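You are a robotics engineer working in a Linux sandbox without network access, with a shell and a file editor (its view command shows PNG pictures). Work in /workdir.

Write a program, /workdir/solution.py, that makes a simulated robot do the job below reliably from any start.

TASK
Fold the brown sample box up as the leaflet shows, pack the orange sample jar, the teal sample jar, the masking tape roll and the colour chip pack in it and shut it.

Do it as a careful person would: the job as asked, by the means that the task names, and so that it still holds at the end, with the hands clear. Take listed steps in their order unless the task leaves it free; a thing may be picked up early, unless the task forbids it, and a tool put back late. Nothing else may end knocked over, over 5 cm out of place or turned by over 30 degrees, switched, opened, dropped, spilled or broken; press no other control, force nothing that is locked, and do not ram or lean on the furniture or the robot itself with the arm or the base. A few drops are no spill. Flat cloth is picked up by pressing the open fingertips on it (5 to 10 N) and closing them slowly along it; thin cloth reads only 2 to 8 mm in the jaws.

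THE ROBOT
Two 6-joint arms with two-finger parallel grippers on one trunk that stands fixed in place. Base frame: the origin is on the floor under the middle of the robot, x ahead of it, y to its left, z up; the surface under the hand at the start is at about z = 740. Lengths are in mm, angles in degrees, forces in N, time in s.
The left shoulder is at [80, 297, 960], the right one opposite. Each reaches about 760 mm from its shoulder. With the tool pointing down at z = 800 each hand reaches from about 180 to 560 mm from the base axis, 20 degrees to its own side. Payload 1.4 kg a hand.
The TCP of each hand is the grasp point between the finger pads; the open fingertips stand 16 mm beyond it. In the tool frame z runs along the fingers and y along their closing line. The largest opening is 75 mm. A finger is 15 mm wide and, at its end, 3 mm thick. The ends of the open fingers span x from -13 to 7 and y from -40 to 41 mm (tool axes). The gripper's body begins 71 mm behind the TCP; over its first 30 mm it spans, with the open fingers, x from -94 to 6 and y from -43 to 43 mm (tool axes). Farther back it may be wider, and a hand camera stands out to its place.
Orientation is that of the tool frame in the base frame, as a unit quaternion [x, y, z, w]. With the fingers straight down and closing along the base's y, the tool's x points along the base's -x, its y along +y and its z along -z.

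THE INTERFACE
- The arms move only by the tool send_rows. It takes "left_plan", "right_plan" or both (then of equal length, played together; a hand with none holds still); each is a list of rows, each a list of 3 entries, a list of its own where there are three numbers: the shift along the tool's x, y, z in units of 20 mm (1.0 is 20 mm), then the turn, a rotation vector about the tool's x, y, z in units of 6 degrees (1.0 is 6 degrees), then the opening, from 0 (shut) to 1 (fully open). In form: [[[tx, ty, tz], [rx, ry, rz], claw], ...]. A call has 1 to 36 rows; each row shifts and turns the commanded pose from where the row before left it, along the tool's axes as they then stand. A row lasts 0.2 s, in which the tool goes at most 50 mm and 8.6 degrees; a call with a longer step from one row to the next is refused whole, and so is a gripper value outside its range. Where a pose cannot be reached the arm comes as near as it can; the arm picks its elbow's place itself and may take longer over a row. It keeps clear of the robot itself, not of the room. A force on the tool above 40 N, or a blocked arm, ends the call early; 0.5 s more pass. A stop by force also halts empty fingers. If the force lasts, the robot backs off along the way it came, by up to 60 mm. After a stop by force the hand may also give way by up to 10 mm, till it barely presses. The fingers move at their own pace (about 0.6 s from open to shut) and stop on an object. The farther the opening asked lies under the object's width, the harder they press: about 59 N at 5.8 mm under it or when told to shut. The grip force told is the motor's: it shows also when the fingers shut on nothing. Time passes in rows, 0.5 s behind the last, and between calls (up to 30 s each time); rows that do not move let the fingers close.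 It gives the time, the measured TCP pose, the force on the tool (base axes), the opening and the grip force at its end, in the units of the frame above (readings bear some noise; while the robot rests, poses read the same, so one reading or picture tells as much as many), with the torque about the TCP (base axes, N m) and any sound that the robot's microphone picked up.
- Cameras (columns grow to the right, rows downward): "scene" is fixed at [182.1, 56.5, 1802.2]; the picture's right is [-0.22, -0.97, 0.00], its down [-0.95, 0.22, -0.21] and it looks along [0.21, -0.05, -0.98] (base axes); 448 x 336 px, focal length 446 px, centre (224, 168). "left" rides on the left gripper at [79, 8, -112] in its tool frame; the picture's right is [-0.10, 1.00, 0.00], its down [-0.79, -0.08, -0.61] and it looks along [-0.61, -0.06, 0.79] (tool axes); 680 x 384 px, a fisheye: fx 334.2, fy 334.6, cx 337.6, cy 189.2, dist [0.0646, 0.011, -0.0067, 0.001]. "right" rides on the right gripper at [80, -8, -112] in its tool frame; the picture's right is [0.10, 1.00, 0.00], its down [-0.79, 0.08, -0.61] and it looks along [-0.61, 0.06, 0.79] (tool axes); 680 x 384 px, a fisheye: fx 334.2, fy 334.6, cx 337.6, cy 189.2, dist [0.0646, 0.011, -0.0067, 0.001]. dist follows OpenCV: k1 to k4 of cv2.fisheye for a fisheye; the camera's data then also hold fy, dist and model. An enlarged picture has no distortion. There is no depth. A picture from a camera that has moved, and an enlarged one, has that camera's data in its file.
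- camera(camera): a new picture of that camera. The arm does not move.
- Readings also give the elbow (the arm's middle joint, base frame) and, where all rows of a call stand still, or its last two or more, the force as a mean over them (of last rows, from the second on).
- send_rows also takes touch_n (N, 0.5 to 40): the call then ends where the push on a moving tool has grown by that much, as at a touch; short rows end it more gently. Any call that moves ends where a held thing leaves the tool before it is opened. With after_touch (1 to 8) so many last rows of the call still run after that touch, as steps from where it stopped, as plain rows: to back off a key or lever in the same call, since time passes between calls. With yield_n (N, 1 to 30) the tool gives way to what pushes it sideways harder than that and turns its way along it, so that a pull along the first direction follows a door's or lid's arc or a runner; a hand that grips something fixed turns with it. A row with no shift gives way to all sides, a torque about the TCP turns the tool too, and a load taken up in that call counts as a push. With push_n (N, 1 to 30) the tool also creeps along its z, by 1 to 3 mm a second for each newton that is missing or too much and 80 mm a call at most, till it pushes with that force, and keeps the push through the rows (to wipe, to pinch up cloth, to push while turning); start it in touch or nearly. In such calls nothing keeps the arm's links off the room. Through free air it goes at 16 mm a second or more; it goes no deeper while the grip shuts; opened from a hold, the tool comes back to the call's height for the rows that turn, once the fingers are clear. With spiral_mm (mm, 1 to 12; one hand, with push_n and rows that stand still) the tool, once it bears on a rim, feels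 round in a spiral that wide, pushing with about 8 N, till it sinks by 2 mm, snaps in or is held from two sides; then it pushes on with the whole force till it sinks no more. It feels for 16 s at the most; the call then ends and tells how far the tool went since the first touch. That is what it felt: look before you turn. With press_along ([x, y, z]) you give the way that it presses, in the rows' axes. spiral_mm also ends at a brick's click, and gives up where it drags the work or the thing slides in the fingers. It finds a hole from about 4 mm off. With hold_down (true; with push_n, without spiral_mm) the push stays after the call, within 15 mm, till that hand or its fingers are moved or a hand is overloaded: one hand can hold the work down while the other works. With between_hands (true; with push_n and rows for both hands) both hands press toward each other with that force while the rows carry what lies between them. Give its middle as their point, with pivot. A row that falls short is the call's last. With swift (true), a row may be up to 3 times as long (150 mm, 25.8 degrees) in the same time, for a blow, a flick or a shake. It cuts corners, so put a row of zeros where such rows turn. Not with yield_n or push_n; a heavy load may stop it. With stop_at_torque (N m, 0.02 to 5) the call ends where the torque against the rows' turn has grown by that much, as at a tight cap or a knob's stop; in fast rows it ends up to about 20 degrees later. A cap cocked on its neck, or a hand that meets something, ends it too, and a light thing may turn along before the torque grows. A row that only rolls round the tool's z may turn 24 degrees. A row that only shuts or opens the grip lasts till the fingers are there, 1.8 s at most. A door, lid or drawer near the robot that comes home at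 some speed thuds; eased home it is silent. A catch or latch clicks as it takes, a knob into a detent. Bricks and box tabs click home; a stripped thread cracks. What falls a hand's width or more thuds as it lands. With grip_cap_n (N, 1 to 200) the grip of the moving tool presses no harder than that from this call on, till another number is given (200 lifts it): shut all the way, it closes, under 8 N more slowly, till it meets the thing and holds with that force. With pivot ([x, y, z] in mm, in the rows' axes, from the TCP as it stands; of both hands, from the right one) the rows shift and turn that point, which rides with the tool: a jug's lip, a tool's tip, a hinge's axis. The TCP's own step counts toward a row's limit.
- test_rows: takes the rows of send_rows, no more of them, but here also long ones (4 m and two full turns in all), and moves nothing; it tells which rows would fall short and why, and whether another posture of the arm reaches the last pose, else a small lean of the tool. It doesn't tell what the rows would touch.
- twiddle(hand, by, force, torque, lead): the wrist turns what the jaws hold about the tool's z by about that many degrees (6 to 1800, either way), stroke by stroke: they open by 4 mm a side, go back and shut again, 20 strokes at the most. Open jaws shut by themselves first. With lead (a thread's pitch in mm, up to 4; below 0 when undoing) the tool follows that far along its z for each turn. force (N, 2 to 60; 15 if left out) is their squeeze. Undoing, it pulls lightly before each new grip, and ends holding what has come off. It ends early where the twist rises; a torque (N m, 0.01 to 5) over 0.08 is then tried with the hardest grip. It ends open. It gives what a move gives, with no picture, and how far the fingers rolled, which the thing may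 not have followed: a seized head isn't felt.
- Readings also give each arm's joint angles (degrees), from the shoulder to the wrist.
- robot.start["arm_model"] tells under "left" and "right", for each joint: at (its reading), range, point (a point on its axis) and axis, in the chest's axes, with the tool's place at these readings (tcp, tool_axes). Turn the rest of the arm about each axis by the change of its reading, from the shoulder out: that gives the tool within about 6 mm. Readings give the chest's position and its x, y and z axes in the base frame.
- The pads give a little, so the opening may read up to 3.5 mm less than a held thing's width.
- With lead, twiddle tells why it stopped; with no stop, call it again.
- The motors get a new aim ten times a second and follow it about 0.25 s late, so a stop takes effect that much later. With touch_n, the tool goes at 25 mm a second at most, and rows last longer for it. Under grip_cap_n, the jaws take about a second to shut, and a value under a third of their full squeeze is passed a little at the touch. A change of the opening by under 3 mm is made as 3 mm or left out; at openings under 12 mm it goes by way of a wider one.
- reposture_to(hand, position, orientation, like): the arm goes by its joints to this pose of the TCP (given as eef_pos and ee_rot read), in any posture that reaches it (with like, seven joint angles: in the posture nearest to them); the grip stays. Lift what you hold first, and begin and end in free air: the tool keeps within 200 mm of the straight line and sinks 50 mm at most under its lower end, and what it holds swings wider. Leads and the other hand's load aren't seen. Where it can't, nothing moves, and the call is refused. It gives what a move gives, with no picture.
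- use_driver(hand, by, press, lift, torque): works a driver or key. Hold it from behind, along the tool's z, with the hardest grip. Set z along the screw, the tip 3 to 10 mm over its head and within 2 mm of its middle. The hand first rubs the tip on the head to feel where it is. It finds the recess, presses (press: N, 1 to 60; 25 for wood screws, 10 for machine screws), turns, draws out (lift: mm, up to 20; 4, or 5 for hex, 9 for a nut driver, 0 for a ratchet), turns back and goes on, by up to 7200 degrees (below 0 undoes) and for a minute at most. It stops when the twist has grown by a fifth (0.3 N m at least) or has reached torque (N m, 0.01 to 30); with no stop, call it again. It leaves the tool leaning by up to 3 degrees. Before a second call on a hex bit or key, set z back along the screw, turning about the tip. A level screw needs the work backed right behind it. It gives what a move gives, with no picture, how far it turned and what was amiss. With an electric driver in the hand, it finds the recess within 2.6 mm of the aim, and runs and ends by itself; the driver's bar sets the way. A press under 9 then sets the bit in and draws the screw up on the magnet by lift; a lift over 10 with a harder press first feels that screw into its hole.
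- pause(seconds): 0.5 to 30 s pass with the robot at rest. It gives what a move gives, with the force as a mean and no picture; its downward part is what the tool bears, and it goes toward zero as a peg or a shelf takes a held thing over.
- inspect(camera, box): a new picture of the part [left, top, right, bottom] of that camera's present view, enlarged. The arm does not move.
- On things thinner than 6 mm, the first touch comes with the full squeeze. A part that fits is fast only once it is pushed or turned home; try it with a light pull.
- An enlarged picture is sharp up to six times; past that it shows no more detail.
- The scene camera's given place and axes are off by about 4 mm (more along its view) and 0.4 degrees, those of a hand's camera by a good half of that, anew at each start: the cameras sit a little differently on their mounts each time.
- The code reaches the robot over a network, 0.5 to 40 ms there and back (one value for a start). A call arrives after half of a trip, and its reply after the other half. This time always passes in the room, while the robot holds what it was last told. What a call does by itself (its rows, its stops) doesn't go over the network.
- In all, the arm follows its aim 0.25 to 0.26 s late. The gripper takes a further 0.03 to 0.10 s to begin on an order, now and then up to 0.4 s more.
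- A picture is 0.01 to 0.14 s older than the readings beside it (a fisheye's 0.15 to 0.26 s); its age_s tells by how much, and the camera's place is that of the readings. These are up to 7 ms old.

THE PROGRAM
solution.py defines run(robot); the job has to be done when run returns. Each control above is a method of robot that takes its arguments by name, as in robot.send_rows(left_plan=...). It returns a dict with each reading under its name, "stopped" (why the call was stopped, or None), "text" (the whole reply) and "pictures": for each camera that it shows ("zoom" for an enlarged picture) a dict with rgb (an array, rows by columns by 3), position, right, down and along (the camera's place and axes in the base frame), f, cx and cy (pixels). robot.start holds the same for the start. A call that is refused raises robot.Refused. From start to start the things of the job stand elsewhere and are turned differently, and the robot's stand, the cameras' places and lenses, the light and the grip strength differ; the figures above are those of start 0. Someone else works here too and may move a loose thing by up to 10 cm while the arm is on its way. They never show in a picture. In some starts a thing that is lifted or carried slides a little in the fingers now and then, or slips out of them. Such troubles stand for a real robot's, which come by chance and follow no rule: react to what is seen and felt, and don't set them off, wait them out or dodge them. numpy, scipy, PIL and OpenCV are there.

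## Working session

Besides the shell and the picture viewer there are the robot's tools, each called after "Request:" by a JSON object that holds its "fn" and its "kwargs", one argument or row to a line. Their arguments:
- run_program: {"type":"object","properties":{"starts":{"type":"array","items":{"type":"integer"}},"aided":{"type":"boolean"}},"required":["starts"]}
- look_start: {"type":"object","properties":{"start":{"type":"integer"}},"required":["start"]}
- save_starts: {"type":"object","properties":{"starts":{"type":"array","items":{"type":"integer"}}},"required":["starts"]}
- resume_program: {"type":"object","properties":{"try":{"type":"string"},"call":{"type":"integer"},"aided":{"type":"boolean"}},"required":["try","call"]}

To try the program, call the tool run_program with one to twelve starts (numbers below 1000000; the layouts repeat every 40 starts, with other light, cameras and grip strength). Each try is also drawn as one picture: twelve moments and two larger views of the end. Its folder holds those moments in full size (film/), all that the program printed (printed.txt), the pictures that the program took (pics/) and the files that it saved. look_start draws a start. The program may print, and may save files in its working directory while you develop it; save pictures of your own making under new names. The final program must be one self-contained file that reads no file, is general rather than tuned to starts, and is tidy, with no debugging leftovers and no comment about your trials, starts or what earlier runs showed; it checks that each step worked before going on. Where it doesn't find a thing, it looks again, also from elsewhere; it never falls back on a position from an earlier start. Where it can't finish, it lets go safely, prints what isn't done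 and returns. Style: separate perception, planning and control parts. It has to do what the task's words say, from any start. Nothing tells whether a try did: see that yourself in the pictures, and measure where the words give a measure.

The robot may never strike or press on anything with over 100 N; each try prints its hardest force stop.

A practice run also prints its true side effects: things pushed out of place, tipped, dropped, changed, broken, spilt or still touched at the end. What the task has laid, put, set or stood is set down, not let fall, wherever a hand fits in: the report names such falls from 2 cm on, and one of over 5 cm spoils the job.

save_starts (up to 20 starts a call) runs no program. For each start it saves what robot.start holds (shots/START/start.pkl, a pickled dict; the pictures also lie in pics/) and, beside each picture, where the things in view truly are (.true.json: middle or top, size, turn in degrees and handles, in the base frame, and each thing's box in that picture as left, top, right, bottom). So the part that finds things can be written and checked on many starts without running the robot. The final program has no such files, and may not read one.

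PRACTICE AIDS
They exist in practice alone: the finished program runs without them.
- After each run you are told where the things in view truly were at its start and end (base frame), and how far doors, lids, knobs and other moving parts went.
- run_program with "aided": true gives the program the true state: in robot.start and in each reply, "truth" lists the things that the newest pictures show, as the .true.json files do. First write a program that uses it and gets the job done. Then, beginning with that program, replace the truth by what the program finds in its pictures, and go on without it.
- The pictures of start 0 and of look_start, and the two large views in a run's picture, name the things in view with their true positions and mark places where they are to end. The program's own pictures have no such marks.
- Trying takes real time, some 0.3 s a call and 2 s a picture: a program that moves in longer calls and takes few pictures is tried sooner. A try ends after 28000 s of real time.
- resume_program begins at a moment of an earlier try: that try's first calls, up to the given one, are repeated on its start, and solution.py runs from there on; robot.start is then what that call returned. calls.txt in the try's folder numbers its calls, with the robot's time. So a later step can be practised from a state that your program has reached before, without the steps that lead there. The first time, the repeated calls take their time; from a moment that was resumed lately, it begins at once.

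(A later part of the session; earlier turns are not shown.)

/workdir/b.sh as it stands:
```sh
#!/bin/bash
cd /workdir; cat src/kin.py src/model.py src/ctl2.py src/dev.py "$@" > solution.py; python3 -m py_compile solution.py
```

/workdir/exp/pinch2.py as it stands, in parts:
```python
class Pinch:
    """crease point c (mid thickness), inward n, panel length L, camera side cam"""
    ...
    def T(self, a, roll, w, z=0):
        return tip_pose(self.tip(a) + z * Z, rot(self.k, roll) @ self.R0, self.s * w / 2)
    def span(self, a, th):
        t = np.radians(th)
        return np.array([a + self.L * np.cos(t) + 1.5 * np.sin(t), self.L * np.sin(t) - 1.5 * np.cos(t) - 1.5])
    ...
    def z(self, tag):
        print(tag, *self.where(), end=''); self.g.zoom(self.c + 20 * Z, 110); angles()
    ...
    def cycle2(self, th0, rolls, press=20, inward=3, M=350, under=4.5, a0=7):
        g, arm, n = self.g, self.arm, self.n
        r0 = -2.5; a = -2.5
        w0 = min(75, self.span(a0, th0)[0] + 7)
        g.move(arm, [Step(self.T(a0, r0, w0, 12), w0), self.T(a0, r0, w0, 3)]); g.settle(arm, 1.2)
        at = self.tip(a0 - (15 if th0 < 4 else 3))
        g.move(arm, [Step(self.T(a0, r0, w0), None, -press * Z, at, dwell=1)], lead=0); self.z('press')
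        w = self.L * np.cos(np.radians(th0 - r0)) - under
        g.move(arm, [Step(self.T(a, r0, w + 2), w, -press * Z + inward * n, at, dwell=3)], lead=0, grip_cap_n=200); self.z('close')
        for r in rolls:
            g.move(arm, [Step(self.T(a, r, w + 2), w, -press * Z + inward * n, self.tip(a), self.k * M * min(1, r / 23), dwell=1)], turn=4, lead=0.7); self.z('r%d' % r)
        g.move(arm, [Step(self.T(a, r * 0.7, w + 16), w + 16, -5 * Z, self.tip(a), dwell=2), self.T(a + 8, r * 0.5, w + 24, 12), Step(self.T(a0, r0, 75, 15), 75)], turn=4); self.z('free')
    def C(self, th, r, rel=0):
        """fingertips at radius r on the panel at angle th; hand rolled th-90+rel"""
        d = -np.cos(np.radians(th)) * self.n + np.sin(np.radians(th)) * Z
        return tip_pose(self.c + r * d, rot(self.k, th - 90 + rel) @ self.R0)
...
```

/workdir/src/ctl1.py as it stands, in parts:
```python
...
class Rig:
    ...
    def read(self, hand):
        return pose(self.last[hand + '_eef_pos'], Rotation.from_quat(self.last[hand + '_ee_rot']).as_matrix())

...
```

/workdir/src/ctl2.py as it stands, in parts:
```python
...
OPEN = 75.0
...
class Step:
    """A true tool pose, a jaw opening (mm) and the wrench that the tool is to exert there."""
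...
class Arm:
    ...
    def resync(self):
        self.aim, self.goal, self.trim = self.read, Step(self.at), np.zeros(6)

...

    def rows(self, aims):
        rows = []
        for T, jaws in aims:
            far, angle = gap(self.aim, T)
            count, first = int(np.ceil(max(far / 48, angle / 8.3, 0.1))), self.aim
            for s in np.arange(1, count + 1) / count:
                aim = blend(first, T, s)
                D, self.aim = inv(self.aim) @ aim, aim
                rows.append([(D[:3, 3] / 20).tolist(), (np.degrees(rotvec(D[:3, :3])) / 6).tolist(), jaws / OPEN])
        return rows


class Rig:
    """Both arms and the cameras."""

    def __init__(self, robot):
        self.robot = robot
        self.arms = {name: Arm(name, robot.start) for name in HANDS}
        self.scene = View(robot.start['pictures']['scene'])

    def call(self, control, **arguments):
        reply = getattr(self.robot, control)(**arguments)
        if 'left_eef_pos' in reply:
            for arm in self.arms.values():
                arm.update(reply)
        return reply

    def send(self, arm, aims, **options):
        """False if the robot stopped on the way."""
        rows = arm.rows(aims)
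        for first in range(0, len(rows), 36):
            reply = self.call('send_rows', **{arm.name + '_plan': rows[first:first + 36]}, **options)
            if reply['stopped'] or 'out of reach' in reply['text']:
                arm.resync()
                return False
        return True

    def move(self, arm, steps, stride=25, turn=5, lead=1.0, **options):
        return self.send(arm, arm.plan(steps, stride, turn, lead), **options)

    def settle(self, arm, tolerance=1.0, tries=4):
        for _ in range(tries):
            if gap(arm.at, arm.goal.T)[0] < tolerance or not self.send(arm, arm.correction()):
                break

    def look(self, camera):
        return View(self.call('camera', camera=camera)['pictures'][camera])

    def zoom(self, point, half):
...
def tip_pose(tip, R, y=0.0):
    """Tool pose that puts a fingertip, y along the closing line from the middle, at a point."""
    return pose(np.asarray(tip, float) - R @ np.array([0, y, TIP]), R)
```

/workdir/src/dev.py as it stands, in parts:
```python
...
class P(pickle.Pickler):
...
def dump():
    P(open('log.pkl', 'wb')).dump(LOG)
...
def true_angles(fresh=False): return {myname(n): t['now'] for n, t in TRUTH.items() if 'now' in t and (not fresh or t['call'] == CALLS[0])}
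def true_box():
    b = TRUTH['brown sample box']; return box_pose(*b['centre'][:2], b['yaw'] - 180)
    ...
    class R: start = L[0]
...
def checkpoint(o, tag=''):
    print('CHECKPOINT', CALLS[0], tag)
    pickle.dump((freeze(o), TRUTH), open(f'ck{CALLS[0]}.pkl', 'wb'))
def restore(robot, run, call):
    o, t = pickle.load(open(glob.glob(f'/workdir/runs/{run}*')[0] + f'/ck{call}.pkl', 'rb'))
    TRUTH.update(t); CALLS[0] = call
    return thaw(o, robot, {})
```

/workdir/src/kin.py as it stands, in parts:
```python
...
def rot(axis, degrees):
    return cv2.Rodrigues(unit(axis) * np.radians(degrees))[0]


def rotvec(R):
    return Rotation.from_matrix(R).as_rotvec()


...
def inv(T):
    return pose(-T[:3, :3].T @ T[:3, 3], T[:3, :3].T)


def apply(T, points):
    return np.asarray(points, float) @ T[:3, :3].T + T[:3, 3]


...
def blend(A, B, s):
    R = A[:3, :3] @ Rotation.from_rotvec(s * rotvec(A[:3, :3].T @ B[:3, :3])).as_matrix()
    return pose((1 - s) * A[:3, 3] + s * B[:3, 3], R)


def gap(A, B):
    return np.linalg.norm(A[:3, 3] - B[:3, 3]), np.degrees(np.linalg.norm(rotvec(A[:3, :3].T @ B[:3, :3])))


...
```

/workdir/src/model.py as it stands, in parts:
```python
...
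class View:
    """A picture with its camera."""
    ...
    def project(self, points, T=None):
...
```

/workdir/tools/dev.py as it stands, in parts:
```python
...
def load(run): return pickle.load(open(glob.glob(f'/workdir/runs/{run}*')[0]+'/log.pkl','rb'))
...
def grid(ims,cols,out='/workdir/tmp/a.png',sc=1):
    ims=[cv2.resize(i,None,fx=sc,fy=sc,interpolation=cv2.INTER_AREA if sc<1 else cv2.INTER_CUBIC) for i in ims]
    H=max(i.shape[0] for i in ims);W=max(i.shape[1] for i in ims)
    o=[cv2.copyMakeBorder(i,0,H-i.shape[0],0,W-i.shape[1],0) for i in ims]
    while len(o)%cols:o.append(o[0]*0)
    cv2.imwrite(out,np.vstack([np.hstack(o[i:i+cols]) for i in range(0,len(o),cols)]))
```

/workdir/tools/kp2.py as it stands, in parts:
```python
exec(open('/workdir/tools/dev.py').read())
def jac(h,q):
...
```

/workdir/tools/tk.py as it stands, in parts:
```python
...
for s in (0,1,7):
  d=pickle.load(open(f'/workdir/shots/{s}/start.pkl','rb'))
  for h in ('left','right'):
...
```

```bash
cd /workdir
cat >> exp/pinch2.py <<'EOF'
    def on(self, th, r, side):
        t = np.radians(th); d = -np.cos(t) * self.n + np.sin(t) * Z; m = np.sin(t) * self.n + np.cos(t) * Z
        return self.c + r * d + 1.5 * side * m
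    def over(self, th0, roll=40, end=170, press=20, M=300, under=4.5, a0=6):
        g, arm, n = self.g, self.arm, self.n
        r0 = -2.5; a = -2.5; R = lambda r: rot(self.k, r) @ self.R0
        w0 = min(75, self.span(a0, th0)[0] + 7)
        g.move(arm, [Step(self.T(a0, r0, w0, 30), w0), self.T(a0, r0, w0, 3)]); g.settle(arm, 1.2)
        at = self.tip(a0 - 3)
        g.move(arm, [Step(self.T(a0, r0, w0), None, -press * .6 * Z, at, dwell=1)], lead=0)
        w = self.L * np.cos(np.radians(th0 - r0)) - under; h = self.L * np.sin(np.radians(th0 - r0))
        g.move(arm, [Step(self.T(a, r0, w + 2), w, -press * .6 * Z, at, dwell=3)], lead=0, grip_cap_n=200); self.z('close')
        g.move(arm, [Step(self.T(a, r, w + 2), w, -press * .6 * Z + 2 * n, self.tip(a), self.k * M * min(1, r / 23)) for r in np.linspace(r0, roll, 5)[1:]], turn=4, lead=0.7); self.z('rolled')
        steps = [Step(self.T(a, roll, w + 2), w, -4 * Z, self.tip(a), self.k * M)]
        for w in (35, 22, 12, 3):
            th = roll + np.degrees(np.arctan2(h, w) + np.arcsin(3 / np.hypot(w, h)))
            s = self.L - np.sqrt(w * w + h * h - 9)
            steps.append(Step(tip_pose(self.on(th, s, 1), R(roll), self.s * w / 2), 0, -3 * Z, self.c, self.k * M))
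        steps[-1].dwell = 3
        g.move(arm, steps, stride=30); self.z('clamped')
        g.move(arm, [Step(self.C(th, s), 0, -8 * Z, self.c, self.k * M, dwell=1)]); self.z('pressed')
        tip = self.on(th, s, -1); w = 30
        g.move(arm, [Step(tip_pose(tip, R(roll), -self.s * w / 2), w, -8 * Z, tip, dwell=1)], stride=30); self.z('opened')
        for t1 in (150, end):
            steps = []
            for t in np.linspace(th, t1, 4)[1:]:
                tip = self.on(t, s, -1)
                steps.append(Step(tip_pose(tip, R(roll * (end - t) / (end - 90 - roll)), -self.s * w / 2), w, -8 * Z, tip))
            g.move(arm, steps); th = t1; self.z('to%d' % t1)
        steps = [tip_pose(self.on(t, s, -1), R(0), -self.s * w / 2) for t in (160, 140, 120)]
        g.move(arm, steps + [Step(tip_pose(self.on(90, 58, -1) - 10 * n, R(0), -self.s * 25), 50), tip_pose(self.on(90, 80, -1), R(0))]); self.z('free')
EOF
cat > exp/e14.py <<'EOF'

def run(robot):
    g = restore(robot,'018',75); a=g.arms['right']; B=true_box(); th=true_angles()['near']
    P=Pinch(g,a,apply(B,[-91.5,-10,0]),B[:3,0],53.5,-B[:3,1])
    P.over(th)
    checkpoint(g)
    dump()
EOF
./b.sh exp/pinch2.py exp/e14.py
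```

```text
(no output)
```

Request:
{"fn": "resume_program", "kwargs": {
  "try": "018_start17",
  "call": 75,
  "aided": true
}}

```text
start 17: the program crashed; ended at 112 s after 10 calls; force stops 0; side effects: sample box right side is still touched; picture: runs/021_start17/film.png
truly, at the start (base frame, mm): brown sample box middle [404.0, -114.0, 741.0], turned -171.0 degrees; orange sample jar middle [305.0, 228.0, 759.0], turned -87.0 degrees; brown sample box inside top [404.0, -115.0, 743.0], turned -171.0 degrees; teal sample jar middle [309.0, 152.0, 759.0], turned -87.0 degrees; masking tape roll middle [395.0, 231.0, 753.0], turned -177.0 degrees; colour chip pack middle [399.0, 155.0, 753.0], turned -87.0 degrees; brown sample box right front ear middle [270.0, -21.0, 741.0], turned to -0.0 degrees (shut 90.0, open 0.0); picking tray middle [355.0, 193.0, 747.0], turned -87.0 degrees; brown sample box right side middle [287.0, -132.0, 741.0], turned to -0.0 degrees (shut 90.0, open 0.0); brown sample box front wall middle [386.0, -2.0, 741.0], turned to -0.0 degrees (shut 90.0, open 0.0); brown sample box wall top middle [382.0, 28.0, 741.0], turned to 0.0 degrees (shut 90.0, open 0.0); brown sample box inner wall middle [377.0, 57.0, 741.0], turned to 0.0 degrees (shut 90.0, open 0.0); folded teal t-shirt middle [364.0, 478.0, 792.0], turned -90.0 degrees; brown sample box right back ear middle [305.0, -243.0, 741.0], turned to 0.0 degrees (shut 90.0, open 0.0); folded teal t-shirt middle [377.0, 477.0, 771.0], turned -89.0 degrees; folded teal t-shirt middle [368.0, 480.0, 750.0], turned -91.0 degrees
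truly, at the end (base frame, mm): brown sample box middle [407.0, -121.0, 741.0], turned -171.0 degrees; orange sample jar middle [305.0, 228.0, 759.0], turned -87.0 degrees; brown sample box inside top [407.0, -123.0, 743.0], turned -171.0 degrees; teal sample jar middle [309.0, 152.0, 759.0], turned -87.0 degrees; masking tape roll middle [395.0, 231.0, 753.0], turned -177.0 degrees; colour chip pack middle [399.0, 155.0, 753.0], turned -87.0 degrees; brown sample box right side middle [303.0, -137.0, 764.0], turned to 59.4 degrees (shut 90.0, open 0.0); brown sample box right back ear middle [320.0, -248.0, 764.0], turned to 0.1 degrees (shut 90.0, open 0.0); brown sample box right front ear middle [286.0, -26.0, 764.0], turned to 0.0 degrees (shut 90.0, open 0.0); brown sample box back wall middle [424.0, -233.0, 741.0], turned to 0.0 degrees (shut 90.0, open 0.0); brown sample box front wall middle [389.0, -9.0, 742.0], turned to 0.0 degrees (shut 90.0, open 0.0); picking tray middle [355.0, 193.0, 747.0], turned -87.0 degrees; brown sample box wall top middle [385.0, 20.0, 742.0], turned to -0.0 degrees (shut 90.0, open 0.0); brown sample box inner wall middle [380.0, 49.0, 742.0], turned to -0.0 degrees (shut 90.0, open 0.0); brown sample box right lid wing middle [335.0, -360.0, 742.0], turned to 0.0 degrees (shut 90.0, open 0.0); brown sample box left side middle [523.0, -103.0, 742.0], turned to 0.0 degrees (shut 90.0, open 0.0)
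truly, parts that move: brown sample box right front ear turns from 90 (shut) to 0 (open) degrees: -0 at the start, -0 to -0 on the way, 0 at the end; brown sample box right side turns from 90 (shut) to 0 (open) degrees: -0 at the start, -0 to 59.4 on the way, 59.4 at the end; brown sample box front wall turns from 90 (shut) to 0 (open) degrees: -0 at the start, -0 to 0.1 on the way, 0 at the end; brown sample box wall top turns from 90 (shut) to 0 (open) degrees: 0 at the start, 0 to 0 on the way, -0 at the end; brown sample box inner wall turns from 90 (shut) to 0 (open) degrees: 0 at the start, 0 to 0 on the way, -0 at the end; brown sample box right back ear turns from 90 (shut) to 0 (open) degrees: 0 at the start, 0 to 0.1 on the way, 0.1 at the end; brown sample box right lid wing turns from 90 (shut) to 0 (open) degrees: 0 at the start, 0 to 0 on the way, 0 at the end; brown sample box lid turns from 90 (shut) to 0 (open) degrees: -0 at the start, -0 to -0 on the way, -0 at the end
   !! 82 stopped in row 4 (right hand): the held thing left the tool; the commanded pose is now the measured one
close 82 a -6.0 z 1.2 roll -2.2 w 46.4 grip 7.7 F [-1.3  1.2  4.5]    {'near': 17.5} ([407.0, -121.0, 741.0], 9.0, 0, '')
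rolled 84 a -4.4 z 2.1 roll 40.3 w 45.6 grip 1.9 F [-3.8 -1.  10.9]    {'near': 59.4} ([407.0, -121.0, 741.0], 9.0, 0, '')
Traceback (most recent call last):
  File "solution.py", line 517, in run
    P.over(th)
    ~~~~~~^^^^
  File "solution.py", line 501, in over
    g.move(arm, steps, stride=30); self.z('clamped')
    ~~~~~~^^^^^^^^^^^^^^^^^^^^^^^
  File "solution.py", line 313, in move
    return self.send(arm, arm.plan(steps, stride, turn, lead), **options)
                          ~~~~~~~~^^^^^^^^^^^^^^^^^^^^^^^^^^^
  File "solution.py", line 258, in plan
    raise Failure(f'the {self.name} arm cannot reach {step.T[:3, 3].round()} {q.round()}')
<run_path>.Failure: the right arm cannot reach [ 353. -141.  782.] [ 29.  66.  60.  92.  77. -74.]
```

```bash
cd /workdir && cat tools/rect.py | head -30; python3 - <<'EOF'
import json,glob,collections
c=collections.Counter()
for s in range(40):
    names={}
    for f in glob.glob(f'shots/{s}/pics/*.true.json'):
        for t in json.load(open(f))['things']:
            if 'sample box ' not in t['name']: names[t['name']]=t
    for n in names: c[n]+=1
    b=names.get('brown sample box'); d=names.get('yellow duster'); sh=names.get('folded teal t-shirt'); tr=names.get('picking tray')
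    print(s,'box',b and (b['centre'][:2],b['yaw']%360-180),'edge',sh and sh['centre'][0]-217,'tray',tr and (tr['centre'][:2],tr['yaw']+90),'duster',d and d['centre'])
print(c)
EOF
```

```text
import sys;sys.path.insert(0,'/workdir/src')
from kin import *
import pickle
L=pickle.load(open('/workdir/runs/006_start15/log.pkl','rb'))
b=[t for t in L[0]['truth'] if t['name']=='brown sample box'][0]
B=pose(b['centre'],rot(Z,b['yaw']-180)); B[2,3]=742.8
S=3
uu,vv=np.meshgrid(np.arange(170,-170,-1/S),np.arange(220,-380,-1/S),indexing='ij')
P=apply(B,np.stack([uu,vv,0*uu],-1))
acc=np.zeros(uu.shape+(3,));w=np.zeros(uu.shape)
for r in L:
    if 'zoom' in r.get('pictures',{}):
        c=r['pictures']['zoom'];d=P-c['position'];z=d@c['along']
        x=c['cx']+c['f']*(d@c['right'])/z-0.5;y=c['cy']+c['f']*(d@c['down'])/z-0.5
        im=cv2.remap(c['rgb'],x.astype('f'),y.astype('f'),cv2.INTER_CUBIC)
        m=np.clip(np.minimum(np.minimum(x,446-x),np.minimum(y,334-y)),0,20)
        acc+=im*m[...,None];w+=m
im=(acc/np.maximum(w,1e-6)[...,None]).astype(np.uint8)[:,:,::-1].copy()
cv2.imwrite('/workdir/tmp/ortho.png',im)
for v in range(200,-380,-20):
    x=int((220-v)*S);cv2.line(im,(x,0),(x,12),(0,255,255));cv2.putText(im,str(v),(x-15,26),0,0.45,(0,255,255))
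for u in range(160,-170,-20):
    y=int((170-u)*S);cv2.line(im,(0,y),(12,y),(0,255,255));cv2.putText(im,str(u),(14,y+5),0,0.45,(0,255,255))
cv2.imwrite('/workdir/tmp/a.png',im)
0 box ([478.0, -85.0], 25.0) edge 201.0 tray ([482.0, 263.0], 0.0) duster None
1 box ([389.0, -294.0], 19.0) edge 201.0 tray None duster None
2 box ([454.0, -108.0], -6.0) edge 297.0 tray ([473.0, 209.0], -4.0) duster None
3 box ([326.0, -279.0], -3.0) edge None tray ([335.0, 110.0], -2.0) duster None
4 box ([468.0, -188.0], -4.0) edge 260.0 tray ([419.0, 177.0], -5.0) duster None
5 box ([521.0, -169.0], -13.0) edge 351.0 tray None duster None
6 box ([419.0, -106.0], 6.0) edge None tray ([376.0, 213.0], 14.0) duster None
7 box ([455.0, -166.0], 18.0) edge 301.0 tray None duster None
8 box ([350.0, -208.0], 26.0) edge 210.0 tray ([370.0, 141.0], 11.0) duster None
9 box ([432.0, -161.0], 20.0) edge 297.0 tray None duster None
10 box ([484.0, -261.0], 19.0) edge None tray ([535.0, 49.0], -6.0) duster None
11 box ([372.0, -251.0], 3.0) edge 197.0 tray ([402.0, 78.0], 4.0) duster None
12 box ([488.0, -213.0], 5.0) edge 360.0 tray None duster None
13 box ([294.0, -129.0], 7.0) edge None tray ([360.0, 178.0], 4.0) duster None
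14 box ([449.0, -163.0], 21.0) edge 251.0 tray None duster None
15 box ([446.0, -169.0], -7.0) edge 301.0 tray None duster None
16 box ([423.0, -177.0], 13.0) edge 210.0 tray ([430.0, 182.0], -10.0) duster None
17 box ([404.0, -114.0], 9.0) edge 151.0 tray ([355.0, 193.0], 3.0) duster None
18 box ([348.0, -145.0], 29.0) edge None tray ([400.0, 170.0], 3.0) duster None
19 box ([432.0, -148.0], -1.0) edge 201.0 tray None duster None
20 box ([290.0, -302.0], 21.0) edge 151.0 tray None duster None
21 box ([396.0, -242.0], -23.0) edge 201.0 tray None duster None
22 box ([435.0, -171.0], -14.0) edge 251.0 tray None duster None
23 box ([381.0, -243.0], 16.0) edge 201.0 tray None duster None
24 box ([518.0, -185.0], -3.0) edge 301.0 tray ([478.0, 132.0], 6.0) duster None
25 box ([427.0, -257.0], 3.0) edge 201.0 tray ([383.0, 85.0], 5.0) duster None
26 box ([404.0, -240.0], -8.0) edge 251.0 tray None duster None
27 box ([437.0, -205.0], 7.0) edge 260.0 tray ([418.0, 120.0], 22.0) duster None
28 box ([358.0, -108.0], 5.0) edge 147.0 tray ([419.0, 188.0], -13.0) duster None
29 box ([472.0, -229.0], 15.0) edge 310.0 tray ([496.0, 88.0], -12.0) duster None
30 box ([528.0, -240.0], -23.0) edge 301.0 tray None duster None
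31 box ([369.0, -204.0], 16.0) edge None tray ([417.0, 111.0], 2.0) duster None
32 box ([399.0, -224.0], 6.0) edge 201.0 tray None duster None
33 box ([386.0, -114.0], 13.0) edge 201.0 tray None duster None
34 box ([512.0, -189.0], -7.0) edge 301.0 tray None duster None
35 box ([460.0, -199.0], 0.0) edge 251.0 tray None duster None
36 box ([465.0, -118.0], 6.0) edge 301.0 tray None duster None
37 box ([344.0, -171.0], 34.0) edge None tray ([404.0, 142.0], 4.0) duster None
38 box ([419.0, -127.0], -9.0) edge 247.0 tray ([425.0, 218.0], 11.0) duster None
39 box ([379.0, -160.0], 3.0) edge 260.0 tray ([461.0, 186.0], -14.0) duster None
Counter({'brown sample box': 40, 'orange sample jar': 40, 'teal sample jar': 40, 'masking tape roll': 40, 'colour chip pack': 40, 'folded teal t-shirt': 33, 'picking tray': 21})
```

```bash
cd /workdir && cat > tools/tops.py <<'EOF'
exec(open('/workdir/tools/dev.py').read())
import json
ims=[]
S=0.36
xx,yy=np.meshgrid(np.arange(900,100,-1/S),np.arange(450,-850,-1/S),indexing='ij')
P=np.stack([xx,yy,0*xx+741],-1)
for s in map(int,sys.argv[1:]):
    st=pickle.load(open(f'/workdir/shots/{s}/start.pkl','rb'))
    im=np.zeros(xx.shape+(3,),np.uint8)
    for c in ('left','right','scene'):
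        v=View(st['pictures'][c]);p=v.project(P).astype('f');H,W=v.rgb.shape[:2]
        m=(p[...,0]>0)&(p[...,0]<W-1)&(p[...,1]>0)&(p[...,1]<H-1)&(apply(inv(v.T),P)[...,2]>50)
        im[m]=cv2.remap(v.rgb,p[...,0],p[...,1],cv2.INTER_LINEAR)[m]
    im=im[:,:,::-1].copy()
    for x in (200,400,600,800):
        for y in (200,0,-200,-400,-600,-800): cv2.drawMarker(im,(int((450-y)*S),int((900-x)*S)),(0,0,255),0,5)
    cv2.putText(im,str(s),(5,15),0,0.5,(0,255,255));ims.append(im)
grid(ims,4)
EOF
python3 tools/tops.py 0 1 2 3 4 5 7 8 10 12 13 17 18 20 21 28 30 34 37 38
```

```text
(no output)
```

View /workdir/tmp/a.png

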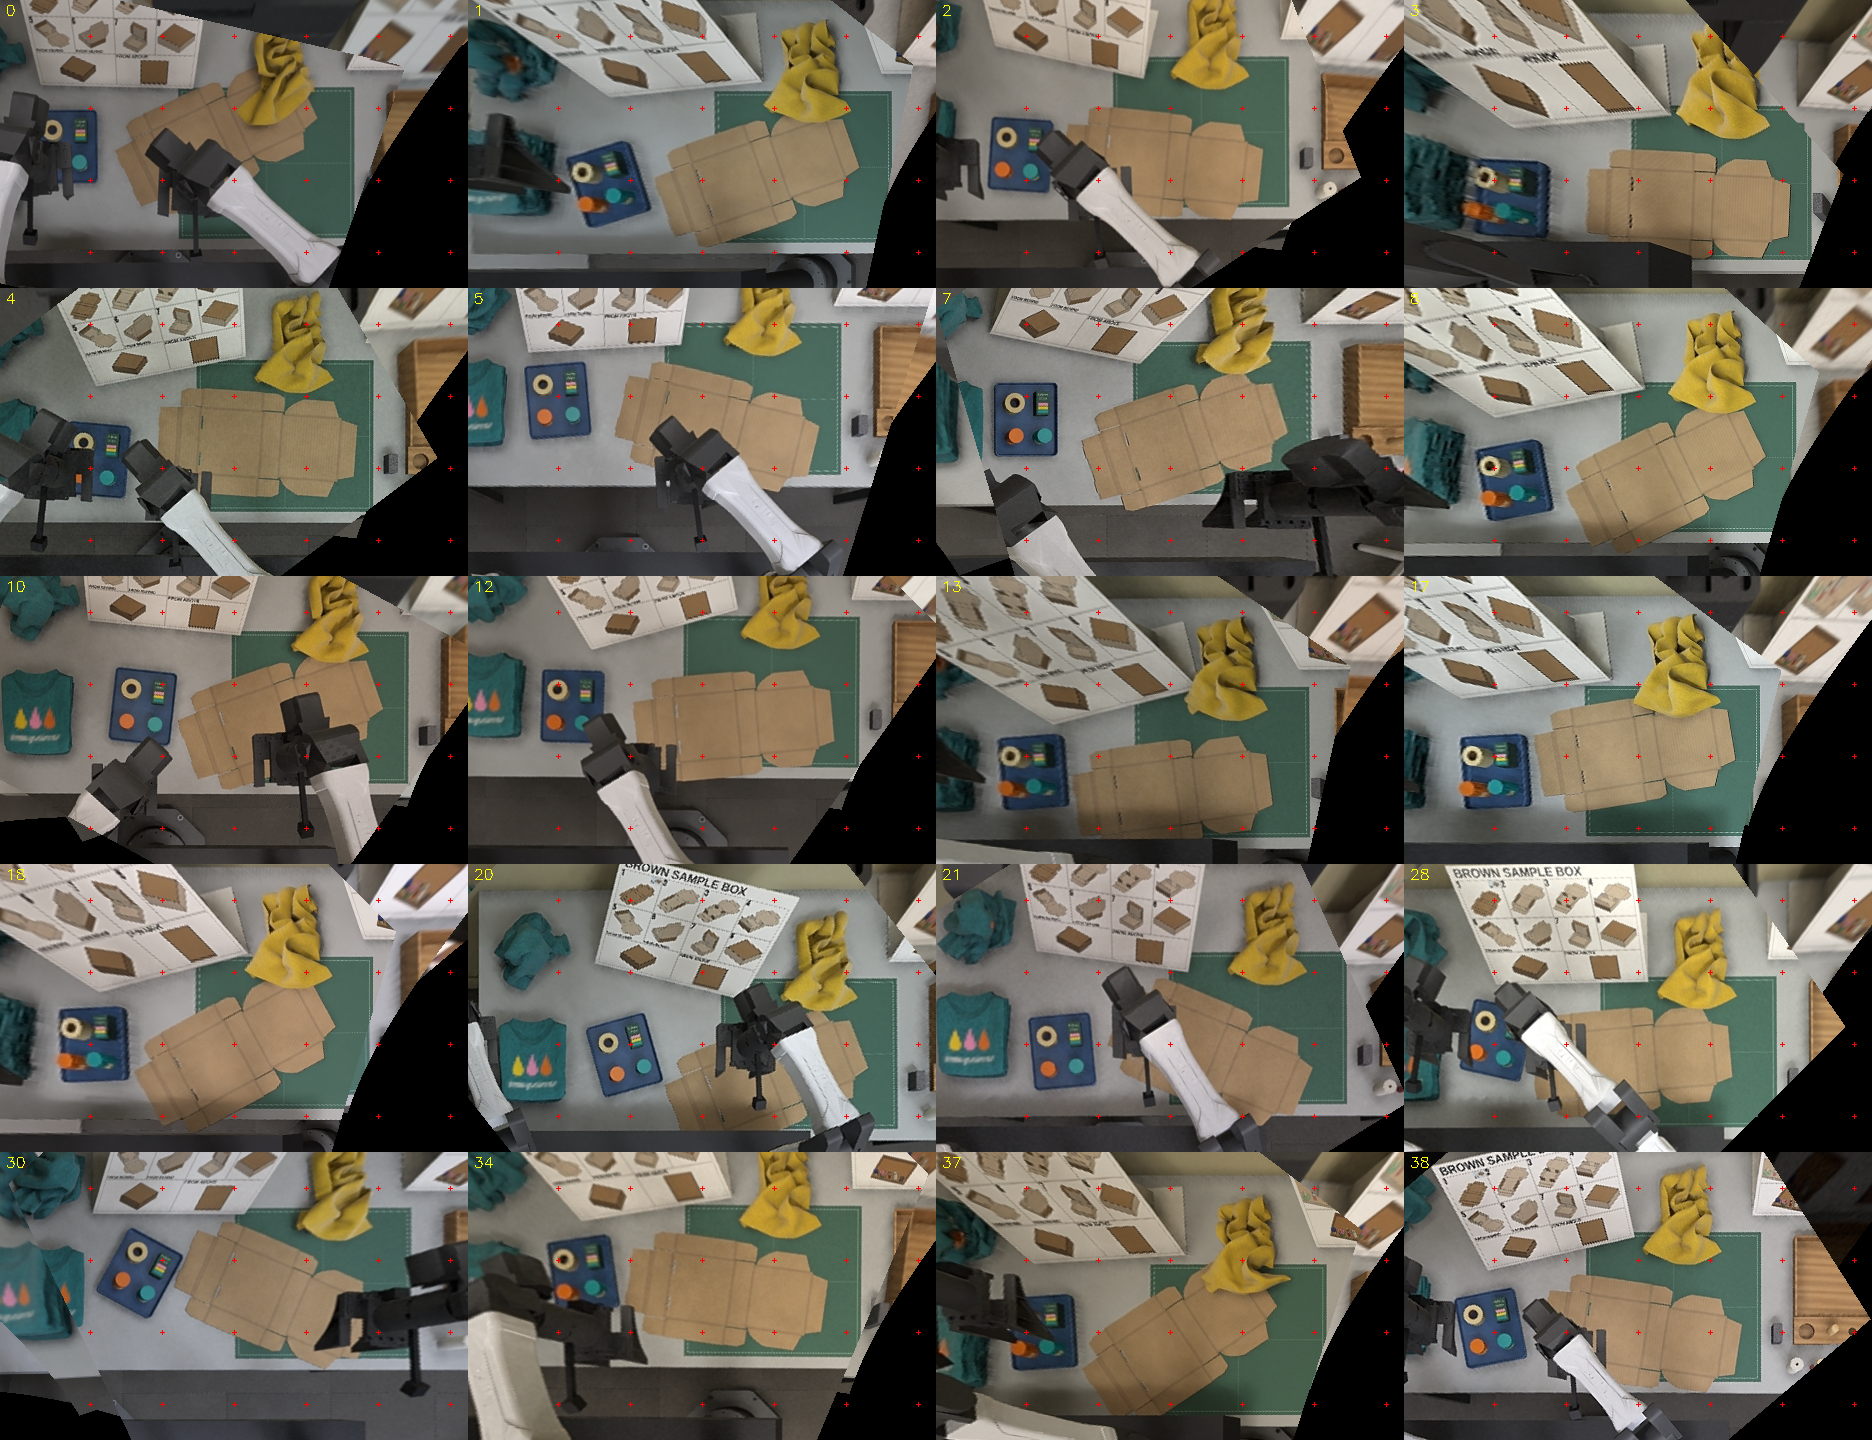

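```bash
cd /workdir
python3 - <<'EOF'
s=open('src/ctl2.py').read()
a=s.index('    def rows(self, aims):'); b=s.index('class Rig:')
s=s[:a]+'''    def rows(self, aims):
        """Up to a call's worth of rows, each with the index of the aim that it heads for."""
        rows, last = [], self.aim
        for index, (T, jaws) in enumerate(aims):
            far, angle = gap(last, T)
            count, first = int(np.ceil(max(far / 48, angle / 8.3, 0.1))), last
            for s in np.arange(1, count + 1) / count:
                aim = blend(first, T, s)
                D, last = inv(last) @ aim, aim
                row = [(D[:3, 3] / 20).tolist(), (np.degrees(rotvec(D[:3, :3])) / 6).tolist(), jaws / OPEN]
                rows.append((row, aim, index + (s == 1)))
        return rows[:36]


'''+s[b:]
a=s.index('    def send(self'); b=s.index('    def move(self')
s=s[:a]+'''    def send(self, arm, aims, **options):
        """False if the arm was stopped on the way; a change in what the jaws hold does not count."""
        while aims:
            rows, targets, done = zip(*arm.rows(aims))
            reply = self.call('send_rows', **{arm.name + '_plan': list(rows)}, **options)
            if 'held thing left' in (reply['stopped'] or ''):
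                row = re.search(r'stopped in row (\\d+)', reply['text'])
                arm.aim = arm.read
                aims = aims[min(done[int(row[1]) - 1 if row else -1], len(aims) - 1):]
            elif reply['stopped'] or 'out of reach' in reply['text']:
                arm.resync()
                return False
            else:
                arm.aim, aims = targets[-1], aims[done[-1]:]
        return True

    def jaws(self, arm, width, **options):
        arm.jaws = float(width)
        return self.send(arm, [(arm.aim, arm.jaws)], **options)

'''+s[b:]
open('src/ctl2.py','w').write(s)
s=open('src/kin.py').read()
if 'import re' not in s: open('src/kin.py','w').write('import re\n\n'+s)
s=open('exp/pinch2.py').read()
s=s.replace("""g.move(arm, [Step(self.T(a0, r0, w0), None, -press * .6 * Z, at, dwell=1)], lead=0)""","""g.move(arm, [Step(self.T(a0, r0, w0), None, -press * Z, at, dwell=1)], lead=0)""")
s=s.replace("""g.move(arm, [Step(self.T(a, r0, w + 2), w, -press * .6 * Z, at, dwell=3)], lead=0, grip_cap_n=200); self.z('close')""","""g.move(arm, [Step(self.T(a, r0, w + 2), None, -press * Z, at)], lead=0); g.jaws(arm, w, grip_cap_n=200); self.z('close')""")
s=s.replace("w, -press * .6 * Z + 2 * n,","w, -press * .8 * Z + 2 * n,")
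open('exp/pinch2.py','w').write(s)
EOF
sed -i 's/P.over(th)/P.over(th,roll=25)/' exp/e14.py; ./b.sh exp/pinch2.py exp/e14.py
```

```text
(no output)
```

Request:
{"fn": "resume_program", "kwargs": {
  "try": "018_start17",
  "call": 75,
  "aided": true
}}

```text
start 17: the program ran to its end; ended at 119 s after 21 calls; force stops 0; side effects: none; picture: runs/022_start17/film.png
truly, at the start (base frame, mm): brown sample box middle [404.0, -114.0, 741.0], turned -171.0 degrees; orange sample jar middle [305.0, 228.0, 759.0], turned -87.0 degrees; brown sample box inside top [404.0, -115.0, 743.0], turned -171.0 degrees; teal sample jar middle [309.0, 152.0, 759.0], turned -87.0 degrees; masking tape roll middle [395.0, 231.0, 753.0], turned -177.0 degrees; colour chip pack middle [399.0, 155.0, 753.0], turned -87.0 degrees; brown sample box right front ear middle [270.0, -21.0, 741.0], turned to -0.0 degrees (shut 90.0, open 0.0); picking tray middle [355.0, 193.0, 747.0], turned -87.0 degrees; brown sample box right side middle [287.0, -132.0, 741.0], turned to -0.0 degrees (shut 90.0, open 0.0); brown sample box front wall middle [386.0, -2.0, 741.0], turned to -0.0 degrees (shut 90.0, open 0.0); brown sample box wall top middle [382.0, 28.0, 741.0], turned to 0.0 degrees (shut 90.0, open 0.0); brown sample box inner wall middle [377.0, 57.0, 741.0], turned to 0.0 degrees (shut 90.0, open 0.0); folded teal t-shirt middle [364.0, 478.0, 792.0], turned -90.0 degrees; brown sample box right back ear middle [305.0, -243.0, 741.0], turned to 0.0 degrees (shut 90.0, open 0.0); folded teal t-shirt middle [377.0, 477.0, 771.0], turned -89.0 degrees; folded teal t-shirt middle [368.0, 480.0, 750.0], turned -91.0 degrees
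truly, at the end (base frame, mm): brown sample box middle [460.0, -122.0, 742.0], turned -177.0 degrees; orange sample jar middle [305.0, 228.0, 759.0], turned -87.0 degrees; brown sample box inside top [460.0, -124.0, 743.0], turned -177.0 degrees; teal sample jar middle [309.0, 152.0, 759.0], turned -87.0 degrees; masking tape roll middle [395.0, 231.0, 753.0], turned -177.0 degrees; colour chip pack middle [399.0, 155.0, 753.0], turned -87.0 degrees; brown sample box right side middle [356.0, -128.0, 765.0], turned to 62.3 degrees (shut 90.0, open 0.0); brown sample box right back ear middle [363.0, -240.0, 765.0], turned to 0.1 degrees (shut 90.0, open 0.0); brown sample box right front ear middle [350.0, -16.0, 765.0], turned to 0.0 degrees (shut 90.0, open 0.0); picking tray middle [355.0, 193.0, 747.0], turned -87.0 degrees; brown sample box back wall middle [466.0, -235.0, 742.0], turned to -0.0 degrees (shut 90.0, open 0.0); brown sample box front wall middle [454.0, -9.0, 742.0], turned to -0.0 degrees (shut 90.0, open 0.0); brown sample box right lid wing middle [365.0, -353.0, 742.0], turned to 0.0 degrees (shut 90.0, open 0.0); brown sample box wall top middle [452.0, 21.0, 741.0], turned to 0.0 degrees (shut 90.0, open 0.0); brown sample box inner wall middle [451.0, 50.0, 742.0], turned to 0.0 degrees (shut 90.0, open 0.0); brown sample box lid middle [472.0, -343.0, 741.0], turned to 0.0 degrees (shut 90.0, open 0.0)
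truly, parts that move: brown sample box right front ear turns from 90 (shut) to 0 (open) degrees: -0 at the start, -0 to -0 on the way, 0 at the end; brown sample box right side turns from 90 (shut) to 0 (open) degrees: -0 at the start, -0 to 117.5 on the way, 62.3 at the end; brown sample box front wall turns from 90 (shut) to 0 (open) degrees: -0 at the start, -0 to 0.3 on the way, -0 at the end; brown sample box wall top turns from 90 (shut) to 0 (open) degrees: 0 at the start, 0 to 0 on the way, 0 at the end; brown sample box inner wall turns from 90 (shut) to 0 (open) degrees: 0 at the start, 0 to 0 on the way, 0 at the end; brown sample box right back ear turns from 90 (shut) to 0 (open) degrees: 0 at the start, 0 to 0.1 on the way, 0.1 at the end; brown sample box back wall turns from 90 (shut) to 0 (open) degrees: 0 at the start, 0 to 0 on the way, -0 at the end; brown sample box right lid wing turns from 90 (shut) to 0 (open) degrees: 0 at the start, 0 to 0 on the way, 0 at the end
close 81 a -4.4 z -1.7 roll -2.2 w 48.6 grip 16.3 F [-0.7  1.1 17.5]    {'near': 16.2} ([408.0, -121.0, 741.0], 9.0, 0, '')
rolled 83 a -2.0 z -0.9 roll 25.2 w 47.9 grip 11.4 F [-3.8 -0.6 12.7]    {'near': 44.5} ([408.0, -121.0, 741.0], 9.0, 0, '')
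clamped 85 a 5.8 z 32.7 roll 27.2 w 1.9 grip 57.0 F [-4.5 -1.5  3.2]    {'near': 117.0} ([397.0, -124.0, 741.0], 9.0, 0, '')
pressed 87 a 6.0 z 32.1 roll 27.6 w 1.9 grip 57.1 F [-3.7 -2.   7.6]    {'near': 117.5} ([397.0, -123.0, 741.0], 9.0, 0, '')
opened 89 a 31.3 z 10.7 roll 27.0 w 30.0 grip 0.7 F [-5.4 -2.   2.2]    {'near': 86.9} ([432.0, -121.0, 742.0], 6.0, 0, '')
to150 91 a 45.0 z 0.7 roll 12.5 w 30.0 grip 0.1 F [3.2 2.7 1.7]    {'near': 69.7} ([454.0, -123.0, 741.0], 4.0, 0, '')
to170 93 a 45.4 z 0.1 roll 4.3 w 29.6 grip 0.1 F [1.  2.3 4.8]    {'near': 62.4} ([454.0, -123.0, 741.0], 4.0, 0, '')
free 95 a 24.8 z 78.1 roll -0.2 w 50.2 grip 0.0 F [ 3.9  1.3 -0.9]    {'near': 62.3} ([460.0, -122.0, 742.0], 3.0, 0, '')
CHECKPOINT 96
```

```bash
cd /workdir && python3 - <<'EOF'
s=open('exp/pinch2.py').read()
a=s.index("        g.move(arm, [Step(self.C(th, s), 0, -8 * Z")
s=s[:a]+'''        checkpoint(g)
        self.flat(roll, h, end)
    def flat(self, roll, h, end, cap=12, press=14, mid=148):
        g, arm, n = self.g, self.arm, self.n; R = lambda r: rot(self.k, r) @ self.R0
        def hinge(th):
            d = np.radians(th - 90 - roll); w = h * np.tan(d) + 3 / np.cos(d); s = self.L - h / np.cos(d) - 3 * np.tan(d)
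            return tip_pose(self.on(th, s, -1), R(roll), -self.s * w / 2), s
        th = 90 + roll
        g.move(arm, [Step(hinge(th)[0], 0, -10 * Z, self.c, self.k * 300, dwell=3)], grip_cap_n=cap); self.z('pressed')
        for t1 in (th + 15, mid):
            g.move(arm, [Step(hinge(t)[0], 0, -press * Z + 4 * n * (t < 135), self.on(t, 35, 0)) for t in np.linspace(th, t1, 4)[1:]]); th = t1; self.z('to%d' % t1)
        s = hinge(th)[1]; w = 34
        tip = self.on(th, s, -1)
        g.move(arm, [Step(tip_pose(tip, R(roll * .6), -self.s * w / 2), w, -12 * Z, tip, dwell=1)], stride=30); self.z('opened')
        for t1 in (165, end, 185):
            steps = []
            for t in np.linspace(th, t1, 3)[1:]:
                tip = self.on(min(t, 180), s, -1)
                steps.append(Step(tip_pose(tip, R(roll * .6 * max(0, 170 - t) / (170 - mid)), -self.s * w / 2), w, -(12 + max(0, t - 170) * .6) * Z, tip))
            g.move(arm, steps); th = t1; self.z('to%d' % t1)
        steps = [tip_pose(self.on(t, s, -1), R(0), -self.s * w / 2) for t in (160, 140, 120)]
        g.move(arm, steps + [Step(tip_pose(self.on(90, 58, -1) - 10 * n, R(0), -self.s * 25), 50), tip_pose(self.on(90, 80, -1), R(0))]); self.z('free')
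'''
open('exp/pinch2.py','w').write(s)
EOF
sed -i 's/roll=25)/roll=25,end=175)/' exp/e14.py; ./b.sh exp/pinch2.py exp/e14.py
```

```text
(no output)
```

Request:
{"fn": "resume_program", "kwargs": {
  "try": "018_start17",
  "call": 75,
  "aided": true
}}

```text
start 17: the program ran to its end; ended at 126 s after 29 calls; force stops 0; side effects: none; picture: runs/023_start17/film.png
truly, at the start (base frame, mm): brown sample box middle [404.0, -114.0, 741.0], turned -171.0 degrees; orange sample jar middle [305.0, 228.0, 759.0], turned -87.0 degrees; brown sample box inside top [404.0, -115.0, 743.0], turned -171.0 degrees; teal sample jar middle [309.0, 152.0, 759.0], turned -87.0 degrees; masking tape roll middle [395.0, 231.0, 753.0], turned -177.0 degrees; colour chip pack middle [399.0, 155.0, 753.0], turned -87.0 degrees; brown sample box right front ear middle [270.0, -21.0, 741.0], turned to -0.0 degrees (shut 90.0, open 0.0); picking tray middle [355.0, 193.0, 747.0], turned -87.0 degrees; brown sample box right side middle [287.0, -132.0, 741.0], turned to -0.0 degrees (shut 90.0, open 0.0); brown sample box front wall middle [386.0, -2.0, 741.0], turned to -0.0 degrees (shut 90.0, open 0.0); brown sample box wall top middle [382.0, 28.0, 741.0], turned to 0.0 degrees (shut 90.0, open 0.0); brown sample box inner wall middle [377.0, 57.0, 741.0], turned to 0.0 degrees (shut 90.0, open 0.0); folded teal t-shirt middle [364.0, 478.0, 792.0], turned -90.0 degrees; brown sample box right back ear middle [305.0, -243.0, 741.0], turned to 0.0 degrees (shut 90.0, open 0.0); folded teal t-shirt middle [377.0, 477.0, 771.0], turned -89.0 degrees; folded teal t-shirt middle [368.0, 480.0, 750.0], turned -91.0 degrees
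truly, at the end (base frame, mm): brown sample box middle [437.0, -119.0, 742.0], turned -176.0 degrees; orange sample jar middle [305.0, 228.0, 759.0], turned -87.0 degrees; brown sample box inside top [437.0, -120.0, 743.0], turned -176.0 degrees; teal sample jar middle [309.0, 152.0, 759.0], turned -87.0 degrees; masking tape roll middle [395.0, 231.0, 753.0], turned -177.0 degrees; colour chip pack middle [399.0, 155.0, 753.0], turned -87.0 degrees; brown sample box right side middle [337.0, -126.0, 767.0], turned to 70.7 degrees (shut 90.0, open 0.0); brown sample box right back ear middle [346.0, -239.0, 767.0], turned to 0.1 degrees (shut 90.0, open 0.0); brown sample box right front ear middle [328.0, -14.0, 767.0], turned to 0.0 degrees (shut 90.0, open 0.0); picking tray middle [355.0, 193.0, 747.0], turned -87.0 degrees; brown sample box back wall middle [446.0, -232.0, 741.0], turned to 0.0 degrees (shut 90.0, open 0.0); brown sample box front wall middle [428.0, -6.0, 742.0], turned to -0.0 degrees (shut 90.0, open 0.0); brown sample box wall top middle [426.0, 24.0, 742.0], turned to 0.0 degrees (shut 90.0, open 0.0); brown sample box right lid wing middle [347.0, -351.0, 742.0], turned to 0.0 degrees (shut 90.0, open 0.0); brown sample box inner wall middle [424.0, 53.0, 742.0], turned to -0.0 degrees (shut 90.0, open 0.0); brown sample box lid middle [454.0, -339.0, 741.0], turned to -0.0 degrees (shut 90.0, open 0.0)
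truly, parts that move: brown sample box right front ear turns from 90 (shut) to 0 (open) degrees: -0 at the start, -0 to -0 on the way, 0 at the end; brown sample box right side turns from 90 (shut) to 0 (open) degrees: -0 at the start, -0 to 126.6 on the way, 70.7 at the end; brown sample box front wall turns from 90 (shut) to 0 (open) degrees: -0 at the start, -0 to 0.1 on the way, -0 at the end; brown sample box wall top turns from 90 (shut) to 0 (open) degrees: 0 at the start, 0 to 0 on the way, 0 at the end; brown sample box inner wall turns from 90 (shut) to 0 (open) degrees: 0 at the start, 0 to 0 on the way, -0 at the end; brown sample box right back ear turns from 90 (shut) to 0 (open) degrees: 0 at the start, 0 to 0.1 on the way, 0.1 at the end; brown sample box back wall turns from 90 (shut) to 0 (open) degrees: 0 at the start, 0 to 0 on the way, 0 at the end; brown sample box right lid wing turns from 90 (shut) to 0 (open) degrees: 0 at the start, 0 to 0 on the way, 0 at the end
close 83 a -4.1 z -1.7 roll -1.9 w 49.0 grip 22.7 F [-0.4 -1.  19.6]    {'near': 16.2} ([408.0, -121.0, 742.0], 9.0, 0, '')
rolled 85 a -2.1 z -0.6 roll 25.1 w 47.9 grip 14.0 F [-2.8 -0.6 13.7]    {'near': 44.3} ([408.0, -121.0, 741.0], 9.0, 0, '')
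clamped 87 a 5.7 z 33.0 roll 27.7 w 1.9 grip 57.8 F [-5.  -1.3  3.4]    {'near': 117.5} ([396.0, -121.0, 741.0], 9.0, 0, '')
CHECKPOINT 88 
pressed 89 a 6.8 z 31.5 roll 27.8 w 2.7 grip 14.2 F [-3.4  0.8  9.3]    {'near': 117.6} ([396.0, -121.0, 741.0], 9.0, 0, '')
to130 91 a 11.3 z 28.8 roll 28.7 w 2.7 grip 16.2 F [-6.8 -0.2 11.1]    {'near': 121.9} ([396.0, -121.0, 741.0], 9.0, 0, '')
to148 93 a 14.0 z 26.0 roll 30.2 w 3.4 grip 14.8 F [-0.9  1.9 15.3]    {'near': 126.6} ([396.0, -121.0, 741.0], 9.0, 0, '')
opened 95 a 27.1 z 0.3 roll 22.0 w 33.8 grip 1.5 F [2.  2.2 4.6]    {'near': 113.8} ([397.0, -121.0, 741.0], 9.0, 0, '')
to165 97 a 25.4 z -0.0 roll 11.7 w 34.2 grip 3.3 F [0.2 3.4 8.2]    {'near': 103.3} ([398.0, -121.0, 741.0], 9.0, 0, '')
to175 99 a 24.7 z -1.2 roll 8.6 w 34.2 grip 4.0 F [-1.7  2.5 17.2]    {'near': 100.6} ([398.0, -121.0, 741.0], 9.0, 0, '')
to185 101 a 24.4 z -2.3 roll 8.4 w 34.2 grip 3.0 F [-4.7  1.5 26.4]    {'near': 100.6} ([398.0, -121.0, 741.0], 9.0, 0, '')
free 103 a 25.9 z 77.4 roll -0.3 w 49.4 grip 0.0 F [ 3.9  0.8 -0.3]    {'near': 70.7} ([437.0, -119.0, 742.0], 4.0, 0, '')
CHECKPOINT 104
```

```bash
cd /workdir && cat > exp/e15.py <<'EOF'

def run(robot):
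    g = restore(robot,'023',88); a=g.arms['right']; B=true_box()
    P=Pinch(g,a,apply(B,[-91.5,-10,0]),B[:3,0],53.5,-B[:3,1])
    for dwell in (0,10,30,60):
        th=true_angles()['near']
        if dwell:
            g.move(a,[Step(P.C(max(th,70),75),24),P.C(max(th,70),55)]); g.settle(a,1.5); g.move(a,[P.C(max(th,70),30)]); g.jaws(a,0)
            g.move(a,[Step(P.C(t,30),0,-6*Z,P.c,P.k*250) for t in (90,100,110,117)]); P.z('held')
            for _ in range((dwell+29)//30): g.call('pause',seconds=min(dwell,30))
        g.move(a,[Step(P.C(t,33),0,-4*Z,P.c) for t in (110,100,90,80,70)]); g.move(a,[Step(P.C(70,33),30,dwell=2),P.C(70,75)]); P.z('free%d'%dwell)
        g.call('pause',seconds=20); P.z('later')
        B=true_box(); P=Pinch(g,a,apply(B,[-91.5,-10,0]),B[:3,0],53.5,-B[:3,1])
    checkpoint(g)
    dump()
EOF
./b.sh exp/pinch2.py exp/e15.py
```

```text
(no output)
```

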